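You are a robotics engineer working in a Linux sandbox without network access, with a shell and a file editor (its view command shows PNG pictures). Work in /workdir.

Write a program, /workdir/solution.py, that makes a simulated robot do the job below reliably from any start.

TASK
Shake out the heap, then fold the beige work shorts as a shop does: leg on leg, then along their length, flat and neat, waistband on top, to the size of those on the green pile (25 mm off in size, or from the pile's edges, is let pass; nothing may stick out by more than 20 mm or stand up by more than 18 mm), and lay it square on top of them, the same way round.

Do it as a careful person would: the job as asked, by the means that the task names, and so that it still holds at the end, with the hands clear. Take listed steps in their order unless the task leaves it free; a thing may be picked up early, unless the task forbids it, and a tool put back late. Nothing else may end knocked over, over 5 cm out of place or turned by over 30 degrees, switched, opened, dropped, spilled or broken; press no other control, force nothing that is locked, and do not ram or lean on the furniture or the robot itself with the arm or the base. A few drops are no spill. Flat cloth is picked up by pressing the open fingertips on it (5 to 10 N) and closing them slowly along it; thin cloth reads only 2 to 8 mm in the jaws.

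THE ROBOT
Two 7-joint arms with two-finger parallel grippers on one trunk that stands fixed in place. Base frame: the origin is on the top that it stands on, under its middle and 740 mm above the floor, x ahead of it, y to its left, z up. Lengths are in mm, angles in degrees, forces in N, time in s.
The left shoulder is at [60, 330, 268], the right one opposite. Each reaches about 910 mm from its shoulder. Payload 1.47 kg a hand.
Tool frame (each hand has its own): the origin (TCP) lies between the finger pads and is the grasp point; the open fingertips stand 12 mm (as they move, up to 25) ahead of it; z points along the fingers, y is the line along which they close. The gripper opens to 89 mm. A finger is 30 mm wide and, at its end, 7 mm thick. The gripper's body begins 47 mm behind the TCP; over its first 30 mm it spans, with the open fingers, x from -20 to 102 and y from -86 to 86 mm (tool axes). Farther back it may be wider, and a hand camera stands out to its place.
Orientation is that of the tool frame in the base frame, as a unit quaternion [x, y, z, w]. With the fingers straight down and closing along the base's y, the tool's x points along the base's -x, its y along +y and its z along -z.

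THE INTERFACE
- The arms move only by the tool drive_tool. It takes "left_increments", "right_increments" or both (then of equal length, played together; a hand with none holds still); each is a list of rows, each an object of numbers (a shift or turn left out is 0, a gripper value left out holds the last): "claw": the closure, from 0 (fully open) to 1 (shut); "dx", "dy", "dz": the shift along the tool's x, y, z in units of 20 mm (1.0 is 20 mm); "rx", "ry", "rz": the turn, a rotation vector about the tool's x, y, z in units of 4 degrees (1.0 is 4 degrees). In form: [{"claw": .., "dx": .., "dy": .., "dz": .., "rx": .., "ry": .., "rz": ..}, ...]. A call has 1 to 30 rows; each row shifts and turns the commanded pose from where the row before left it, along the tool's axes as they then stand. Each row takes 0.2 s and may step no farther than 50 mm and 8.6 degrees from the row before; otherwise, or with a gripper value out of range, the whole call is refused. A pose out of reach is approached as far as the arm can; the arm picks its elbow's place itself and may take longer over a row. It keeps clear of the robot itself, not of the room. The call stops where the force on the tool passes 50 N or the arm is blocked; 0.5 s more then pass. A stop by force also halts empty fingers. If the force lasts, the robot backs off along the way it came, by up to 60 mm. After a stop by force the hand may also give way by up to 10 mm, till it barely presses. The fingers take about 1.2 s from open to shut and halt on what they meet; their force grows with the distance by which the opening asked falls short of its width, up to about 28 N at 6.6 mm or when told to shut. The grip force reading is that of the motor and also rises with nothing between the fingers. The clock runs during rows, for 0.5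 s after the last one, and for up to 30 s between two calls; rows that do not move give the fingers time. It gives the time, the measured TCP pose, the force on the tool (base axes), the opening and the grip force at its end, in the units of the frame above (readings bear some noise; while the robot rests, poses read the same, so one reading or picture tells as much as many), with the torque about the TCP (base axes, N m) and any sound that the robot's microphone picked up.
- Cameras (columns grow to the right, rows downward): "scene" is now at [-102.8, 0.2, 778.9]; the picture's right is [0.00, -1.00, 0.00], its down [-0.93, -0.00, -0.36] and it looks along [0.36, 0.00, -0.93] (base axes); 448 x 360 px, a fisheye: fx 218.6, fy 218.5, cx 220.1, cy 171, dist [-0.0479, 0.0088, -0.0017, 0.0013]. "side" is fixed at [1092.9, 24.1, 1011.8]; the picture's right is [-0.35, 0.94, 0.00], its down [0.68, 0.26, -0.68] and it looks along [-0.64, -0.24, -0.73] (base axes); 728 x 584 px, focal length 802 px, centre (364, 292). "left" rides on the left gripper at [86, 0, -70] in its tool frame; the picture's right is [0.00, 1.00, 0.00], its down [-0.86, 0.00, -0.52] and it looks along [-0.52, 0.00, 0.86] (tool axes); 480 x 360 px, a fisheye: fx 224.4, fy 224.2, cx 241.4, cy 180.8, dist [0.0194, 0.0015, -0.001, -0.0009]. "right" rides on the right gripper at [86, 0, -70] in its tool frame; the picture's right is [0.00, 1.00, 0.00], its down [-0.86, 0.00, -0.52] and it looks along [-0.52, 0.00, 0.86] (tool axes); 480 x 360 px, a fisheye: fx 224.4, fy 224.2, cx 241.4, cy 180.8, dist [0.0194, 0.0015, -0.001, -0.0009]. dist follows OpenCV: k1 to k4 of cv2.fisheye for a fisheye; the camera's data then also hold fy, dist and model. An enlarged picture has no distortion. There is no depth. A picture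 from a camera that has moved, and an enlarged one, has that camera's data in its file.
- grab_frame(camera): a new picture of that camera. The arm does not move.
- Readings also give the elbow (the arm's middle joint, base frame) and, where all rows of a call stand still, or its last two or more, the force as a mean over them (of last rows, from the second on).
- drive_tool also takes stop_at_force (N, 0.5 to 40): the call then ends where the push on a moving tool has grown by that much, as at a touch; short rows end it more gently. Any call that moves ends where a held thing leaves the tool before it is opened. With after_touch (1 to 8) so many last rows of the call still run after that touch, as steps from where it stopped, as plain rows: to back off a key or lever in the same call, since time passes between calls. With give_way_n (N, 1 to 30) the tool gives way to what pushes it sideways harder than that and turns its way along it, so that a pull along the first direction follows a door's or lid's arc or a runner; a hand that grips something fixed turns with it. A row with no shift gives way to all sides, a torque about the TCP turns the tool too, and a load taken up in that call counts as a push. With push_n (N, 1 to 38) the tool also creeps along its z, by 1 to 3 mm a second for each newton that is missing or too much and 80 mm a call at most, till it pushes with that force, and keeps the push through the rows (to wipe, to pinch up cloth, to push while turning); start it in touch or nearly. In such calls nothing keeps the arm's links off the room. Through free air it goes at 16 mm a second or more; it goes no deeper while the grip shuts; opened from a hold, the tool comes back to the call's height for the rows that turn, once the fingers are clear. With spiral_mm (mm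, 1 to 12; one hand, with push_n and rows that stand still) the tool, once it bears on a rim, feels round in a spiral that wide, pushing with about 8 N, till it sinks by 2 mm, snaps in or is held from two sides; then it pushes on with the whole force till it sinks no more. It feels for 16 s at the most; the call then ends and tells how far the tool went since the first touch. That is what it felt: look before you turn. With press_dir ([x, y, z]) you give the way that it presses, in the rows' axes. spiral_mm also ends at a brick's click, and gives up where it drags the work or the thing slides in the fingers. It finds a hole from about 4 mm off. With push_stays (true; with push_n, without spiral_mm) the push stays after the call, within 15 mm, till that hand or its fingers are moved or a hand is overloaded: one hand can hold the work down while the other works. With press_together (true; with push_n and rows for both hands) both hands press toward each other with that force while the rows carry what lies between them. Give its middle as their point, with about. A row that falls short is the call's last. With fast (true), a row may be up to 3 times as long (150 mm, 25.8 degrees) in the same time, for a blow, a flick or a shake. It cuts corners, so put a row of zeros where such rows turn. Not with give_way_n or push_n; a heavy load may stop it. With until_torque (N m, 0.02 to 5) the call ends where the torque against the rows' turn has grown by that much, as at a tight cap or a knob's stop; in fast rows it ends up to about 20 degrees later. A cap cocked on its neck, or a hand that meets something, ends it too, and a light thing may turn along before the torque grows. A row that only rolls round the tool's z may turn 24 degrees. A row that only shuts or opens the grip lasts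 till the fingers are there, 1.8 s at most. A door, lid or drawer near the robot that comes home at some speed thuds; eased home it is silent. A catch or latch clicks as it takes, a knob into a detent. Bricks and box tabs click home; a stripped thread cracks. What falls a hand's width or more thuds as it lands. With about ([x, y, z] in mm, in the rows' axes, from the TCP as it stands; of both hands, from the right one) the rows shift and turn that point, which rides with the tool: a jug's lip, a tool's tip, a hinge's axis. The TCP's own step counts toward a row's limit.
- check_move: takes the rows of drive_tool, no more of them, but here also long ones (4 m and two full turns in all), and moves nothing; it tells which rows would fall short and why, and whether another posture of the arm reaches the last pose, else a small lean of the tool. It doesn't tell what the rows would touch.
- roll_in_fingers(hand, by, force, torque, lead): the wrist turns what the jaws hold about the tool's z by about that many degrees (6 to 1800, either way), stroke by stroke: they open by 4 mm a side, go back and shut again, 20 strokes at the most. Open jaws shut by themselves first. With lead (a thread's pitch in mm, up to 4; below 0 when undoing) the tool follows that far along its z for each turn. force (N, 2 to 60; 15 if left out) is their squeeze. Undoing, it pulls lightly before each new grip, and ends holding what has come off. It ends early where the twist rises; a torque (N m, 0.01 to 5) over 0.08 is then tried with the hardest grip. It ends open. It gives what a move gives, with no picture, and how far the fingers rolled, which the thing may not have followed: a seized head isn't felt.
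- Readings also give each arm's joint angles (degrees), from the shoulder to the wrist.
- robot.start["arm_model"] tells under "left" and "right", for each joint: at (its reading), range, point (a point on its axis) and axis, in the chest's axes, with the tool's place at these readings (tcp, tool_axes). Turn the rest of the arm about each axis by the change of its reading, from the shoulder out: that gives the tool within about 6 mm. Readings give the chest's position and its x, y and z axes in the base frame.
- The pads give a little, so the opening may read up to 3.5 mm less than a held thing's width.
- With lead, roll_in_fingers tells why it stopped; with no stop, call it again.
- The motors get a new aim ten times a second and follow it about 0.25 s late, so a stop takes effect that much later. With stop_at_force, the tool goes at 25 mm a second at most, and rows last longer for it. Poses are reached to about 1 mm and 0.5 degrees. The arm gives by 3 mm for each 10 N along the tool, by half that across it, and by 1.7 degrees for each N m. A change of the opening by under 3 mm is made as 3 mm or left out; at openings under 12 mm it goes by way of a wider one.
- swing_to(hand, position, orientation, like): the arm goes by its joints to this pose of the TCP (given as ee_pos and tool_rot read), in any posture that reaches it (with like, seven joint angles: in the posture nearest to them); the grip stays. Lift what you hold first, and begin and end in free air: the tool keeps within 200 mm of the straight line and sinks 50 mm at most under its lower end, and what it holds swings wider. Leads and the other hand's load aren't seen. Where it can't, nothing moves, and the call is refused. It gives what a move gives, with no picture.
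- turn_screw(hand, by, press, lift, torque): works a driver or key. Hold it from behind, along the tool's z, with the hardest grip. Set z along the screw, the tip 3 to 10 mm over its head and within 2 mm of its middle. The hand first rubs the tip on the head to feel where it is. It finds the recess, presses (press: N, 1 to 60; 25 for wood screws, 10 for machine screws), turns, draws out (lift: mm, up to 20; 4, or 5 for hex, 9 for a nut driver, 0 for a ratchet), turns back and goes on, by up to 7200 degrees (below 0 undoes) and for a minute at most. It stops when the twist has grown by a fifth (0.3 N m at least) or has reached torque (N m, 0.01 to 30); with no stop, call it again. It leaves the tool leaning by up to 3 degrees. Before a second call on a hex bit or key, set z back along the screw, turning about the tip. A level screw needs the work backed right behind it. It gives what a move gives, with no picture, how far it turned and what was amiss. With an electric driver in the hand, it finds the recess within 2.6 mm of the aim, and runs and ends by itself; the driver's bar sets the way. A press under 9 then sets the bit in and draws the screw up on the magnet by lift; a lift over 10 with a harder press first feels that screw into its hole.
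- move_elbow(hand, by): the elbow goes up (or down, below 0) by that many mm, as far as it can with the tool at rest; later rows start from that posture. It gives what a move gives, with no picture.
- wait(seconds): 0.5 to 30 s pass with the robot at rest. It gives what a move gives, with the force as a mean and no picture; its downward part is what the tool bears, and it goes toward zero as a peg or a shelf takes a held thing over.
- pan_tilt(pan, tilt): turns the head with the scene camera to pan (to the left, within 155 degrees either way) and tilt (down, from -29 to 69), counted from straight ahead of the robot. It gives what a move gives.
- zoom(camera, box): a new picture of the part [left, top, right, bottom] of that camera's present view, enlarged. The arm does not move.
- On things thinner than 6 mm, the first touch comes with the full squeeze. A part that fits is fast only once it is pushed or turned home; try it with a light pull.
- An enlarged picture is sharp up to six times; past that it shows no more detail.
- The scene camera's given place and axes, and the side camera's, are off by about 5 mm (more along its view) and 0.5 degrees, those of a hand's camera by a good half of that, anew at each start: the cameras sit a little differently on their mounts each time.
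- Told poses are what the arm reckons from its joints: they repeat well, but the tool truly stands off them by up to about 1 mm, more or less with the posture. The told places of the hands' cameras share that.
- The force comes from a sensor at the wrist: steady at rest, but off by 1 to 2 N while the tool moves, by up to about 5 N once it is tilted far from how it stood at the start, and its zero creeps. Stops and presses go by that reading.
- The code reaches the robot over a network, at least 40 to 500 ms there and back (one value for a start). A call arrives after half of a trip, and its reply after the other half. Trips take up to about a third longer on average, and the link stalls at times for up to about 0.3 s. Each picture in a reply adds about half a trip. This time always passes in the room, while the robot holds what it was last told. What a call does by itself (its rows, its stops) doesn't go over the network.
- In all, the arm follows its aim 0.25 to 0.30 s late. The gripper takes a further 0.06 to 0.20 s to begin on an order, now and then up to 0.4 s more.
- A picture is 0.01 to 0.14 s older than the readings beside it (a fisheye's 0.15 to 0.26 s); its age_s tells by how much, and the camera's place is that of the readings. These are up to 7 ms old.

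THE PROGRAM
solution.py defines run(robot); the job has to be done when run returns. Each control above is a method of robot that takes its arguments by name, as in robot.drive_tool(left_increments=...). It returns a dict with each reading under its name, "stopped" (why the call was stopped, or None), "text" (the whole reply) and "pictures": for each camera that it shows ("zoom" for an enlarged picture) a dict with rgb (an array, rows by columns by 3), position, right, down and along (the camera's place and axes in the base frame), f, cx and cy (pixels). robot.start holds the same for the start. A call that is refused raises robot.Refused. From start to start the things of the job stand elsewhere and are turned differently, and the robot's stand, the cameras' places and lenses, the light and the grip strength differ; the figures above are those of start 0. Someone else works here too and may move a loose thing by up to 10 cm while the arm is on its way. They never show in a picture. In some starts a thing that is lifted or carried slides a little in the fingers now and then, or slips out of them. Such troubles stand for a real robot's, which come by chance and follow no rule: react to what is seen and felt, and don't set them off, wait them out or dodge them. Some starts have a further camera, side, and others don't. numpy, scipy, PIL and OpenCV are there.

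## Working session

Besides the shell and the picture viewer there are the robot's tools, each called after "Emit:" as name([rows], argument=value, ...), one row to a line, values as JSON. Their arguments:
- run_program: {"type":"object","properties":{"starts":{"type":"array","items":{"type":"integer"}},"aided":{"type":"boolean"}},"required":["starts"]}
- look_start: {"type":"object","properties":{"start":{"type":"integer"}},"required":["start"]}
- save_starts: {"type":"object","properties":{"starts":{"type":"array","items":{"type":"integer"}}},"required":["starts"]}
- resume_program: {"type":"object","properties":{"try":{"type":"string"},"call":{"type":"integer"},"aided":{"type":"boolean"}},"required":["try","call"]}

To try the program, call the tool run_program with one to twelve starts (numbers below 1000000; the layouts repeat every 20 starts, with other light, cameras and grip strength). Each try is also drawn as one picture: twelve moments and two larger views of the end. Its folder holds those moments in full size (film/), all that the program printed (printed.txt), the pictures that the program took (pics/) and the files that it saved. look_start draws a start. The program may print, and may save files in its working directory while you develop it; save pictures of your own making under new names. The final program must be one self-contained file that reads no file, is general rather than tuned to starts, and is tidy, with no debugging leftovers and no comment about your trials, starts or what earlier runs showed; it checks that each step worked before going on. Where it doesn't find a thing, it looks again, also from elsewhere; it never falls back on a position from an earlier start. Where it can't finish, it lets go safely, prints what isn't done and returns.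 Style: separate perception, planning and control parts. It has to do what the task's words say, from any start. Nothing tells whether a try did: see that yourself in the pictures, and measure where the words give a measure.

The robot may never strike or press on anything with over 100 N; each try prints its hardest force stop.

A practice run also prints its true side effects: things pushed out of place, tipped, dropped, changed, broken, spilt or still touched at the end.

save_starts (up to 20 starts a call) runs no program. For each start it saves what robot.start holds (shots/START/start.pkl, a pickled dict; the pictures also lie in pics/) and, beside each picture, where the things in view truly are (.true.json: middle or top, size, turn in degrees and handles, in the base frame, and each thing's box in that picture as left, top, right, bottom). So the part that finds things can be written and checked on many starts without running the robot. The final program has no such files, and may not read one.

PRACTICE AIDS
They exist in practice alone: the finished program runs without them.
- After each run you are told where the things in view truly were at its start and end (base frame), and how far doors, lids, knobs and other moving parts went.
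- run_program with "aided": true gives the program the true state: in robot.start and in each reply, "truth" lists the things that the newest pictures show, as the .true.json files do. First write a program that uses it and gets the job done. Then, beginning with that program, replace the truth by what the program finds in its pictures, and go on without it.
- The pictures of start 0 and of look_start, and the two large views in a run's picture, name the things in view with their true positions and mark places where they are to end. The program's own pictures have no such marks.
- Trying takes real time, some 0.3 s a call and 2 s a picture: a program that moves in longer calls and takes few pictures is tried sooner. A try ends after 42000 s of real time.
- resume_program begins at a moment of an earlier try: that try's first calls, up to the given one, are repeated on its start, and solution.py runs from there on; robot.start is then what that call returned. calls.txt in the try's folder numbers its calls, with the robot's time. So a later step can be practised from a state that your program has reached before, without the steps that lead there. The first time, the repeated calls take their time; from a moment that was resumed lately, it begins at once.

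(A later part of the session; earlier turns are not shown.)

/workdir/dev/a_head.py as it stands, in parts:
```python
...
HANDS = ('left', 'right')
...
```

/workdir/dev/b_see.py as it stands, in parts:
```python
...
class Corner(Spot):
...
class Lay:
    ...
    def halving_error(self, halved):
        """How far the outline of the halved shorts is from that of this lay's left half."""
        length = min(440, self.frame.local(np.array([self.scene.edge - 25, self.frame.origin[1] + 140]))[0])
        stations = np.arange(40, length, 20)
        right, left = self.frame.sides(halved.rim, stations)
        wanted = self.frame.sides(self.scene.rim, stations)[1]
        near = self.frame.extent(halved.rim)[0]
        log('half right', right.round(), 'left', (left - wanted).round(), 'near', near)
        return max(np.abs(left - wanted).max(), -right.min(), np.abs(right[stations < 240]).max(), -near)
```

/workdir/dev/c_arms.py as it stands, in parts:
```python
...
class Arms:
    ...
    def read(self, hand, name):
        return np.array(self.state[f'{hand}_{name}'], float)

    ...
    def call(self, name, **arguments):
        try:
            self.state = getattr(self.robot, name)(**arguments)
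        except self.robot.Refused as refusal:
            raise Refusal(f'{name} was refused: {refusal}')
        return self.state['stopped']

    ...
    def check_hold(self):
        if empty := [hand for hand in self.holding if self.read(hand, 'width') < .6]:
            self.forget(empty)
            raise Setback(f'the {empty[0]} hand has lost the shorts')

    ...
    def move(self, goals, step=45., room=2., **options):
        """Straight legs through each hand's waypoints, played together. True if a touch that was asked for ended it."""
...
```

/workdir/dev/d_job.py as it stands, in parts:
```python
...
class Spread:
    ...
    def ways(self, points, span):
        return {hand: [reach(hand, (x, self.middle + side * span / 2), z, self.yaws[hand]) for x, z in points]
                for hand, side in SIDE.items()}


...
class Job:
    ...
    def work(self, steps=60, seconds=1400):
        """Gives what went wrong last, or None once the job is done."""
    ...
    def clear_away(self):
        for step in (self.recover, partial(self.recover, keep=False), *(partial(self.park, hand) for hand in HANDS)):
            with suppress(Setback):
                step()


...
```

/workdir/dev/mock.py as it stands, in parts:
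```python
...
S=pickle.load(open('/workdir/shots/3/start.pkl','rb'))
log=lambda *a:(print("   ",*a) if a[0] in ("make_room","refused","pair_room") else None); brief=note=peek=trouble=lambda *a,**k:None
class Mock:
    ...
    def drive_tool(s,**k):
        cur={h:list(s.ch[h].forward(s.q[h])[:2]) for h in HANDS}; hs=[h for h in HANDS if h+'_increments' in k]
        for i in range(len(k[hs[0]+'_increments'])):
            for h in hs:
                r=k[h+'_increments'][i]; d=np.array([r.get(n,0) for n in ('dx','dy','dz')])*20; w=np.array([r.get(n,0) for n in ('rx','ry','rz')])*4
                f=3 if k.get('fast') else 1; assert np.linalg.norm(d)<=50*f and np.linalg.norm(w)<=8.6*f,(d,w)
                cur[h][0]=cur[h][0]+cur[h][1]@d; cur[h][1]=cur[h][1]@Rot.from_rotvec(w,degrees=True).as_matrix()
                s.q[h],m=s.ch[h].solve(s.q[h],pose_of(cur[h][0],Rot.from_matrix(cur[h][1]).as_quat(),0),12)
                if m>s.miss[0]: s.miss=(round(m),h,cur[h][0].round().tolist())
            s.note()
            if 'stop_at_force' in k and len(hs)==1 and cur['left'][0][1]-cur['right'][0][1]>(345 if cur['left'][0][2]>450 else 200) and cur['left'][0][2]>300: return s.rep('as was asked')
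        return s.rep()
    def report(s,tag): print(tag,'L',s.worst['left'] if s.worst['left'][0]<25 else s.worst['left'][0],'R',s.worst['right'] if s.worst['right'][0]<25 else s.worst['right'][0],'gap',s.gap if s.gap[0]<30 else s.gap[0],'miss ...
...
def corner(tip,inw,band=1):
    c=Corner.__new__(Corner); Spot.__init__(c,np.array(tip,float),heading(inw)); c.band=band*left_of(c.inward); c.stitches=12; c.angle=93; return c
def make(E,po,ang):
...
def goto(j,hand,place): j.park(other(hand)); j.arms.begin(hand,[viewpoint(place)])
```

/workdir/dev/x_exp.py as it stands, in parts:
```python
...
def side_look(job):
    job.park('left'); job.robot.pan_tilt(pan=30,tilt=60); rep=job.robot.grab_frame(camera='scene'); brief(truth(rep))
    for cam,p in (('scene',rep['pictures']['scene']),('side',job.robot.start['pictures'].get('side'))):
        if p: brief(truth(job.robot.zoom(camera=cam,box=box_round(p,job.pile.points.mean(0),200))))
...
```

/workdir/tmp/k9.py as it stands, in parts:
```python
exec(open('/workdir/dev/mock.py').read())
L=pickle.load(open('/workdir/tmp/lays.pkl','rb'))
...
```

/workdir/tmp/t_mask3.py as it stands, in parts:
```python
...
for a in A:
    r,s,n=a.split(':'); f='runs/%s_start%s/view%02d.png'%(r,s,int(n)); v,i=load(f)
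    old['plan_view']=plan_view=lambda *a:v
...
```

```bash
cd /workdir; cat dev/v.py; grep "VIEW" runs/035_start79/log.txt | cut -c1-150 | head; grep "VIEW" runs/033_start22/log.txt | cut -c1-150
```

```text
import sys,pickle,glob; sys.path.insert(0,'/workdir/dev')
src=''.join(open('/workdir/dev/'+f).read() for f in ('a_head.py','b_see.py','c_arms.py','d_job.py')); exec(src)
def load(f):
    view=cv2.imread(f)[::-1,::-1,::-1].astype(np.float32); return view,pickle.load(open(f[:-4]+'.pkl','rb'))
def px(xy): return (int(round(1259-(xy[1]+500))),int(round(759-(xy[0]-40))))
def sheet(ims,cols,out='/workdir/tmp/m.png'):
    H=max(i.shape[0] for i in ims);W=max(i.shape[1] for i in ims); M=np.zeros(((len(ims)+cols-1)//cols*H,cols*W,3),np.uint8)
    for k,i in enumerate(ims): M[k//cols*H:k//cols*H+i.shape[0],k%cols*W:k%cols*W+i.shape[1]]=i
    cv2.imwrite(out,M)
def scene_of(view):
    global plan_view
    plan_view=lambda *a: view
    return Scene([])
def show(f,box=(120,720,-480,330),scale=.55,extra=None):
    view,info=load(f); im=np.ascontiguousarray(view[::-1,::-1,::-1]).astype(np.uint8); lab=f.split('/')[-2][4:].replace('start','s')+' '+f[-6:-4]
    try:
        sc=scene_of(view)
        for p in sc.rim[::3]: im[px(p)[::-1]]=(0,0,255)
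        if extra: lab+=extra(sc,im,info)
        else:
            for c in sc.corners: cv2.line(im,px(c.tip),px(c.tip-20*c.inward),(255,255,255),2)
        cv2.line(im,px((sc.edge,700)),px((sc.edge,-480)),(255,255,0),1)
    except Setback as e: lab+=str(e)
    if info and info.get('t'):
        for j,p in enumerate(info['t']['own_corners']): cv2.circle(im,px(p),7,(0,255,0) if j>1 else (255,0,255),2)
        lab+=' %s o%.2f'%(info.get('V',''),info['t']['lies_open'])
    a,b=px((box[1],box[3])),px((box[0],box[2])); im=cv2.resize(im[a[1]:b[1],a[0]:b[0]],None,fx=scale,fy=scale,interpolation=cv2.INTER_AREA)
    cv2.putText(im,lab,(4,14),0,.45,(0,255,255),1); return im
if __name__=='__main__':
    cols=int(sys.argv[1]); sheet([show(f,scale=float(sys.argv[2])) for f in sys.argv[3:]],cols)
VIEW 1 survey t=8 B[ 227 -263] w7 a90 -[ 337 -328] w0 a132 -[ 441 -240] w23 a118 -[ 438 -112] w0 a118 -[390 -80] w2 a104 h[342 -77] w2 a127 A[ 193 -11
VIEW 2 survey t=55 -[ 218 -143] w7 a127 -[ 224 -217] w3 a96 -[ 340 -225] w1 a112 -[ 457 -176] w1 a118 -[ 461 -121] w1 a108 -[456 -75] w4 a126 A[379  6
VIEW 3 survey t=101 -[537  18] w1 a111 -[493 215] w0 a66 -[481 229] w0 a61 h[431 242] w0 a96 A[ 299 -118] w33 a105
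VIEW 4 survey t=156 B[ 219 -227] w23 a120 A[225 140] w17 a74
VIEW 5 half t=209
VIEW 6 packet t=253
VIEW 7 survey t=261 -[258 359] w5 a120 -[278 319] w34 a96 -[550 342] w1 a106 -[528 622] w0 a97 -[471 641] w1 a132 -[290 618] w0 a113 -[275 537] w1 a13
VIEW 8 packet t=268
VIEW 9 survey t=324 -[265  40] w0 a130 -[ 321 -182] w2 a99 -[ 498 -277] w2 a96 -[521 -63] w8 a137 -[314 227] w2 a134 -[240 152] w17 a132
VIEW 10 survey t=373 h[ 348 -358] w3 a125 -[ 409 -365] w4 a130 -[550 143] w1 a113 h[451 248] w0 a90 -[407 214] w8 a120 -[332  62] w2 a102 -[ 280 -150]
VIEW 1 survey t=8 B[ 231 -299] w7 a91 -[ 321 -402] w2 a122 -[ 438 -346] w20 a122 -[ 470 -217] w3 a120 -[ 434 -174] w3 a96 A[ 241 -152] w0 a127 -[ 204 
VIEW 2 survey t=56 -[ 175 -181] w3 a92 -[ 267 -228] w1 a129 -[ 389 -250] w1 a130 -[ 421 -209] w1 a103 -[ 408 -167] w3 a128 h[ 448 -125] w3 a135 A[423 
VIEW 3 survey t=107 h[452 237] w1 a90 A[268 -93] w26 a101
VIEW 4 survey t=162 B[ 219 -220] w30 a111 A[228 142] w29 a79
VIEW 5 half t=218
VIEW 6 packet t=265
VIEW 7 packet t=352
```

```bash
cd /workdir; cat > tmp/smoke.py <<'E'
# whole flow on the kinematic mock with saved views in place of looks
exec(open('/workdir/dev/mock.py').read())
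import glob
R=sys.argv[1]; order=[int(k) for k in sys.argv[2].split(',')]; drops=dict(d.split('=') for d in sys.argv[3:])
log=lambda *a:print('  ',*[str(x)[:60] for x in a]) if a[0] not in ('make_room','pair_room','half right') else None
def load(k):
    f='%s/view%02d.png'%(R,k); return cv2.imread(f)[::-1,::-1,::-1].astype(np.float32),pickle.load(open(f[:-4]+'.pkl','rb'))
cur=[None]; plan_view=lambda *a:cur[0][0]
class M(Mock):
    w={'left':4.5,'right':4.5}
    def rep(s,st=None):
        r=Mock.rep(s,st); r.update({h+'_width':s.w[h] for h in HANDS}); return r
    def drive_tool(s,**k):
        if 'push_n' in k: s.w.update({h:4.5 for h in HANDS if h+'_increments' in k})
        return Mock.drive_tool(s,**k)
    def zoom(s,**k): return {'pictures':{'zoom':None}}
r=M(); j=Job(r); r.job=j; j.confirm=lambda g:None; box_round=lambda *a:None
def look(hand,places,kind):
    goto(j,hand,places[0])
    if kind is Pile: cur[0]=load(1)
    else: k=order.pop(0); print('VIEW',k); cur[0]=load(k)
    return kind([]),None
j.look=look
def examine(c,p):
    o=min(cur[0][1]['corners'],key=lambda o:np.linalg.norm(o['tip']-c.tip)); c.stitches=o.get('stitches',0); c.band=o['band']
Corner.examine=examine
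def trouble(job,stage,hand=None,ways=None):
    if stage in drops:
        who=drops.pop(stage); hand=hand or who
        if ways: job.arms.move({h:w[:2] for h,w in ways.items()},step=30)
        print('DROP',stage,hand); r.w[hand]=0; job.arms.call('wait'); job.arms.check_hold()
try: print('result',j.work()); j.clear_away()
except IndexError as e:
    if order: raise
    print('out of views')
r.report('end')
E
python3 tmp/smoke.py runs/033_start22 1,2,3,4,5,6,7 2>&1 | tail -30; python3 tmp/smoke.py runs/033_start22 2,3,3,4,2,3 spread=left F1=right 2>&1 | tail -40
```

```text
VIEW 1
   pile [261. 260.] 3.5 [ -2.  -1. 280. 315.]
   first right [ 242. -297.] 103.93673765656393 13.93673765656396 ease -97.78806634392491 35.0
VIEW 2
   first right [296.  25.] -5.258629478178335 -95.25862947817834 ease 35.0 35.0
   trail right facing 0
VIEW 3
   far ends [-53.  15.]
   second [267. -93.] 275.8821532346815
    swing holding right [ 418. -175.  560.] [-56. -23.  17.  -2.  30.   8. -22.]
   span 342.7389244196826
VIEW 4
   lay [228. 142.] [ 219. -220.] 361.7186374594454 [223. -43.] -1.4443401532956415 10.010963 506.62228936123887
   F1
   pile [261. 260.] 3.5 [ -2.  -1. 280. 315.]
VIEW 5
   F2 [array([447., -49.]), array([454., 204.])]
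   span 205.30272344830996
VIEW 6
   errors near right far left strayed [ 19.  -0.  -3. -23.   0.] 22.867594268831
VIEW 7
   errors near right far left strayed [ 16.  -6.   1. -23.   0.] 23.416350199337273
result None
end L 56 R 35 gap 39 miss 0
VIEW 2
   pile [261. 260.] 3.5 [ -2.  -1. 280. 315.]
   first right [296.  25.] -5.258629478178335 -95.25862947817834 ease 35.0 35.0
   trail right facing 0
VIEW 3
   far ends [-53.  15.]
   second [267. -93.] 275.88215310664737
    swing holding right [ 418. -175.  560.] [-56. -23.  17.  -2.  30.   8. -22.]
   span 342.7389243684108
DROP spread left
   SETBACK the left hand has lost the shorts
   trail right facing 0
    swing holding right [ 417. -147.  560.] [109.  26. -63.   3. -37. -10.  25.]
VIEW 3
   far ends [-53.  15.]
   second [267. -93.] 275.88215310664765
    swing holding right [ 418. -175.  560.] [-12.  -0.  11.  -0.   1.   0.  -1.]
   span 342.73892436841135
VIEW 4
   lay [228. 142.] [ 219. -220.] 361.7186374594454 [223. -43.] -1.4443401532956415 10.010963 506.62228936123887
   F1
DROP F1 right
   SETBACK the right hand has lost the shorts
   trail left averted 180
VIEW 2
   far ends [ -5. -20. -40. -25. -20. -17. -17. -37. -64.   2.]
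   second [ 189. -107.] 323.1495605214902
   span 346.13607659428027
VIEW 3
   lay [268. -93.] [268. -93.] 0.0 [279. -92.] -84.0 342.56076 60.63911821454138
   eases [ 418. -340.] [('right', 12, 35), ('left', 12, -60)]
   trail right averted 180
out of views
end L 70 R (2, [407.0, -92.0, 650.0], [32, -25, -1, 89, 8, 73, -141]) gap 92 miss 0
```

Emit:
run_program(starts=[101,112,105,107,110,108,113,102,114,116,106,109], aided=true)

```text
start 101: the program ran to its end; ended at 641 s after 366 calls; force stops 1, the hardest at 65 N; side effects: work shorts is still touched; picture: runs/037_start101/film.png
truly, at the start (base frame, mm): beige work shorts middle [344.0, -260.0, 30.0], its own corners (two of the hem, then the upper outer ends) [[394.0, -266.0, 1.0], [384.0, -155.0, 1.0], [267.0, -138.0, 4.0], [249.0, -281.0, 3.0]], the middle of its top edge [317.0, -180.0, 1.0], 19% lying open
truly, at the end (base frame, mm): beige work shorts middle [430.0, -51.0, 23.0], its own corners (two of the hem, then the upper outer ends) [[443.0, 134.0, 2.0], [484.0, 4.0, 6.0], [388.0, -320.0, 31.0], [539.0, -31.0, 13.0]], the middle of its top edge [465.0, -173.0, 30.0], 29% lying open

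start 112: the program ran to its end; ended at 463 s after 235 calls; force stops 2, the hardest at 63 N; side effects: none; picture: runs/037_start112/film.png
truly, at the start (base frame, mm): beige work shorts middle [394.0, -249.0, 30.0], its own corners (two of the hem, then the upper outer ends) [[443.0, -239.0, 1.0], [398.0, -137.0, 1.0], [282.0, -159.0, 4.0], [311.0, -300.0, 3.0]], the middle of its top edge [343.0, -182.0, 1.0], 19% lying open
truly, at the end (base frame, mm): beige work shorts middle [427.0, 424.0, 41.0], its own corners (two of the hem, then the upper outer ends) [[363.0, 568.0, 34.0], [344.0, 584.0, 46.0], [292.0, 495.0, 38.0], [300.0, 454.0, 49.0]], the middle of its top edge [291.0, 307.0, 34.0], 31% lying open; folded green shorts middle [406.0, 449.0, 24.0], turned 91.0 degrees; folded green shorts middle [413.0, 451.0, 8.0], turned 88.0 degrees; duster middle [116.0, 554.0, 19.0], its own corners [[198.0, 500.0, 4.0], [130.0, 561.0, 1.0], [146.0, 603.0, 25.0], [34.0, 445.0, 2.0]], 28% lying open

start 105: the program ran to its end; ended at 639 s after 306 calls; force stops 0; side effects: work shorts is still touched; picture: runs/037_start105/film.png
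truly, at the start (base frame, mm): beige work shorts middle [480.0, -251.0, 30.0], its own corners (two of the hem, then the upper outer ends) [[523.0, -277.0, 1.0], [560.0, -172.0, 1.0], [460.0, -109.0, 4.0], [384.0, -231.0, 3.0]], the middle of its top edge [489.0, -167.0, 1.0], 19% lying open
truly, at the end (base frame, mm): beige work shorts middle [401.0, -35.0, 16.0], its own corners (two of the hem, then the upper outer ends) [[476.0, -240.0, 2.0], [591.0, -96.0, 3.0], [291.0, 211.0, 20.0], [473.0, -48.0, 34.0]], the middle of its top edge [383.0, 72.0, 31.0], 39% lying open; folded green shorts middle [494.0, 468.0, 8.0], turned 88.0 degrees; folded green shorts middle [486.0, 466.0, 24.0], turned 90.0 degrees; duster middle [216.0, 554.0, 19.0], its own corners [[298.0, 500.0, 4.0], [230.0, 561.0, 1.0], [246.0, 602.0, 25.0], [134.0, 445.0, 2.0]], 28% lying open

start 107: the program ran to its end; ended at 625 s after 354 calls; force stops 0; side effects: work shorts is still touched; picture: runs/037_start107/film.png
truly, at the start (base frame, mm): beige work shorts middle [451.0, -267.0, 30.0], its own corners (two of the hem, then the upper outer ends) [[499.0, -255.0, 1.0], [451.0, -154.0, 1.0], [335.0, -181.0, 4.0], [369.0, -320.0, 3.0]], the middle of its top edge [397.0, -201.0, 1.0], 19% lying open
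truly, at the end (base frame, mm): beige work shorts middle [449.0, -71.0, 19.0], its own corners (two of the hem, then the upper outer ends) [[581.0, 148.0, 11.0], [426.0, 80.0, 8.0], [396.0, -307.0, 1.0], [479.0, -149.0, 9.0]], the middle of its top edge [326.0, -236.0, 1.0], 32% lying open

start 110: the program ran to its end; ended at 544 s after 244 calls; force stops 2, the hardest at 66 N; side effects: none; picture: runs/037_start110/film.png
truly, at the start (base frame, mm): beige work shorts middle [449.0, -259.0, 30.0], its own corners (two of the hem, then the upper outer ends) [[498.0, -248.0, 1.0], [453.0, -146.0, 1.0], [337.0, -169.0, 4.0], [366.0, -310.0, 3.0]], the middle of its top edge [398.0, -192.0, 1.0], 19% lying open
truly, at the end (base frame, mm): beige work shorts middle [487.0, 462.0, 42.0], its own corners (two of the hem, then the upper outer ends) [[424.0, 633.0, 32.0], [387.0, 601.0, 41.0], [366.0, 528.0, 40.0], [368.0, 482.0, 55.0]], the middle of its top edge [381.0, 364.0, 34.0], 31% lying open; folded green shorts middle [473.0, 475.0, 24.0], turned 93.0 degrees; duster middle [216.0, 554.0, 19.0], its own corners [[300.0, 500.0, 7.0], [230.0, 561.0, 1.0], [246.0, 603.0, 25.0], [134.0, 445.0, 2.0]], 28% lying open; folded green shorts middle [480.0, 476.0, 8.0], turned 90.0 degrees

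start 108: the program ran to its end; ended at 638 s after 378 calls; force stops 0; side effects: none; picture: runs/037_start108/film.png
truly, at the start (base frame, mm): beige work shorts middle [472.0, -211.0, 30.0], its own corners (two of the hem, then the upper outer ends) [[521.0, -218.0, 1.0], [515.0, -107.0, 1.0], [398.0, -87.0, 4.0], [376.0, -229.0, 3.0]], the middle of its top edge [447.0, -130.0, 1.0], 19% lying open
truly, at the end (base frame, mm): beige work shorts middle [462.0, -48.0, 4.0], its own corners (two of the hem, then the upper outer ends) [[698.0, -291.0, -3.0], [705.0, 202.0, -5.0], [248.0, 99.0, 18.0], [230.0, -221.0, 2.0]], the middle of its top edge [219.0, -28.0, 8.0], 91% lying open; duster middle [216.0, 554.0, 19.0], its own corners [[298.0, 500.0, 4.0], [230.0, 561.0, 1.0], [246.0, 602.0, 25.0], [134.0, 445.0, 2.0]], 28% lying open; folded green shorts middle [501.0, 414.0, 24.0], turned 93.0 degrees; folded green shorts middle [508.0, 414.0, 8.0], turned 91.0 degrees

start 113: the program ran to its end; ended at 524 s after 298 calls; force stops 2, the hardest at 65 N; side effects: none; picture: runs/037_start113/film.png
truly, at the start (base frame, mm): beige work shorts middle [431.0, -259.0, 30.0], its own corners (two of the hem, then the upper outer ends) [[479.0, -247.0, 1.0], [430.0, -146.0, 1.0], [315.0, -173.0, 4.0], [349.0, -313.0, 3.0]], the middle of its top edge [377.0, -194.0, 1.0], 19% lying open
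truly, at the end (base frame, mm): beige work shorts middle [510.0, 425.0, 42.0], its own corners (two of the hem, then the upper outer ends) [[443.0, 569.0, 34.0], [408.0, 585.0, 36.0], [382.0, 487.0, 34.0], [370.0, 450.0, 52.0]], the middle of its top edge [389.0, 301.0, 34.0], 32% lying open; duster middle [216.0, 554.0, 19.0], its own corners [[298.0, 500.0, 4.0], [230.0, 561.0, 1.0], [246.0, 602.0, 25.0], [134.0, 445.0, 2.0]], 28% lying open; folded green shorts middle [489.0, 439.0, 24.0], turned 96.0 degrees; folded green shorts middle [495.0, 437.0, 8.0], turned 93.0 degrees

start 102: the program ran to its end; ended at 398 s after 226 calls; force stops 0; side effects: none; picture: runs/037_start102/film.png
truly, at the start (base frame, mm): beige work shorts middle [338.0, -270.0, 30.0], its own corners (two of the hem, then the upper outer ends) [[388.0, -273.0, 1.0], [369.0, -163.0, 1.0], [251.0, -155.0, 4.0], [244.0, -299.0, 3.0]], the middle of its top edge [304.0, -193.0, 1.0], 19% lying open
truly, at the end (base frame, mm): beige work shorts middle [404.0, 419.0, 42.0], its own corners (two of the hem, then the upper outer ends) [[351.0, 563.0, 34.0], [308.0, 573.0, 38.0], [268.0, 496.0, 38.0], [268.0, 450.0, 43.0]], the middle of its top edge [278.0, 308.0, 34.0], 31% lying open; folded green shorts middle [390.0, 431.0, 24.0], turned 95.0 degrees; folded green shorts middle [397.0, 430.0, 8.0], turned 92.0 degrees; duster middle [116.0, 554.0, 19.0], its own corners [[198.0, 500.0, 4.0], [130.0, 561.0, 1.0], [146.0, 602.0, 25.0], [34.0, 445.0, 2.0]], 28% lying open

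start 114: the program ran to its end; ended at 495 s after 265 calls; force stops 0; side effects: none; picture: runs/037_start114/film.png
truly, at the start (base frame, mm): beige work shorts middle [471.0, -200.0, 30.0], its own corners (two of the hem, then the upper outer ends) [[519.0, -214.0, 1.0], [528.0, -103.0, 1.0], [415.0, -67.0, 4.0], [374.0, -205.0, 3.0]], the middle of its top edge [458.0, -117.0, 1.0], 19% lying open
truly, at the end (base frame, mm): beige work shorts middle [423.0, 438.0, 43.0], its own corners (two of the hem, then the upper outer ends) [[389.0, 591.0, 34.0], [329.0, 587.0, 37.0], [357.0, 484.0, 41.0], [281.0, 468.0, 40.0]], the middle of its top edge [290.0, 330.0, 33.0], 32% lying open; folded green shorts middle [424.0, 453.0, 24.0], turned 92.0 degrees; folded green shorts middle [432.0, 455.0, 8.0], turned 89.0 degrees; duster middle [166.0, 554.0, 19.0], its own corners [[248.0, 500.0, 4.0], [180.0, 561.0, 1.0], [196.0, 603.0, 25.0], [84.0, 445.0, 2.0]], 28% lying open

start 116: the program ran to its end; ended at 497 s after 267 calls; force stops 0; side effects: none; picture: runs/037_start116/film.png
truly, at the start (base frame, mm): beige work shorts middle [439.0, -186.0, 30.0], its own corners (two of the hem, then the upper outer ends) [[488.0, -193.0, 1.0], [482.0, -82.0, 1.0], [366.0, -62.0, 4.0], [343.0, -204.0, 3.0]], the middle of its top edge [415.0, -105.0, 1.0], 19% lying open
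truly, at the end (base frame, mm): beige work shorts middle [466.0, 440.0, 43.0], its own corners (two of the hem, then the upper outer ends) [[421.0, 597.0, 37.0], [404.0, 597.0, 48.0], [315.0, 514.0, 39.0], [340.0, 487.0, 49.0]], the middle of its top edge [314.0, 331.0, 33.0], 31% lying open; folded green shorts middle [460.0, 449.0, 24.0], turned 89.0 degrees; duster middle [216.0, 553.0, 18.0], its own corners [[297.0, 492.0, 1.0], [230.0, 561.0, 1.0], [246.0, 603.0, 25.0], [134.0, 445.0, 2.0]], 28% lying open; folded green shorts middle [469.0, 449.0, 8.0], turned 86.0 degrees

start 106: the program ran to its end; ended at 672 s after 346 calls; force stops 0; side effects: none; picture: runs/037_start106/film.png
truly, at the start (base frame, mm): beige work shorts middle [464.0, -184.0, 30.0], its own corners (two of the hem, then the upper outer ends) [[506.0, -211.0, 1.0], [546.0, -107.0, 1.0], [448.0, -41.0, 4.0], [369.0, -161.0, 3.0]], the middle of its top edge [475.0, -100.0, 1.0], 19% lying open
truly, at the end (base frame, mm): beige work shorts middle [323.0, 8.0, 18.0], its own corners (two of the hem, then the upper outer ends) [[334.0, 188.0, 56.0], [319.0, -110.0, 2.0], [394.0, -193.0, 8.0], [451.0, 21.0, 26.0]], the middle of its top edge [390.0, -115.0, 32.0], 34% lying open; folded green shorts middle [455.0, 409.0, 24.0], turned 95.0 degrees; duster middle [216.0, 554.0, 19.0], its own corners [[298.0, 500.0, 4.0], [230.0, 561.0, 1.0], [246.0, 602.0, 25.0], [134.0, 445.0, 2.0]], 28% lying open; folded green shorts middle [462.0, 408.0, 8.0], turned 93.0 degrees

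start 109: the program ran to its end; ended at 479 s after 268 calls; force stops 0; side effects: none; picture: runs/037_start109/film.png
truly, at the start (base frame, mm): beige work shorts middle [374.0, -209.0, 30.0], its own corners (two of the hem, then the upper outer ends) [[424.0, -211.0, 1.0], [403.0, -101.0, 1.0], [285.0, -96.0, 4.0], [281.0, -240.0, 3.0]], the middle of its top edge [339.0, -133.0, 1.0], 19% lying open
truly, at the end (base frame, mm): beige work shorts middle [438.0, -15.0, -7.0], its own corners (two of the hem, then the upper outer ends) [[598.0, -273.0, -84.0], [603.0, 251.0, -99.0], [209.0, 170.0, 15.0], [210.0, -189.0, 4.0]], the middle of its top edge [230.0, -13.0, 2.0], 77% lying open; folded green shorts middle [368.0, 475.0, 24.0], turned 88.0 degrees; folded green shorts middle [376.0, 474.0, 8.0], turned 85.0 degrees; duster middle [116.0, 554.0, 19.0], its own corners [[198.0, 500.0, 4.0], [130.0, 561.0, 1.0], [146.0, 603.0, 25.0], [34.0, 445.0, 2.0]], 28% lying open
```

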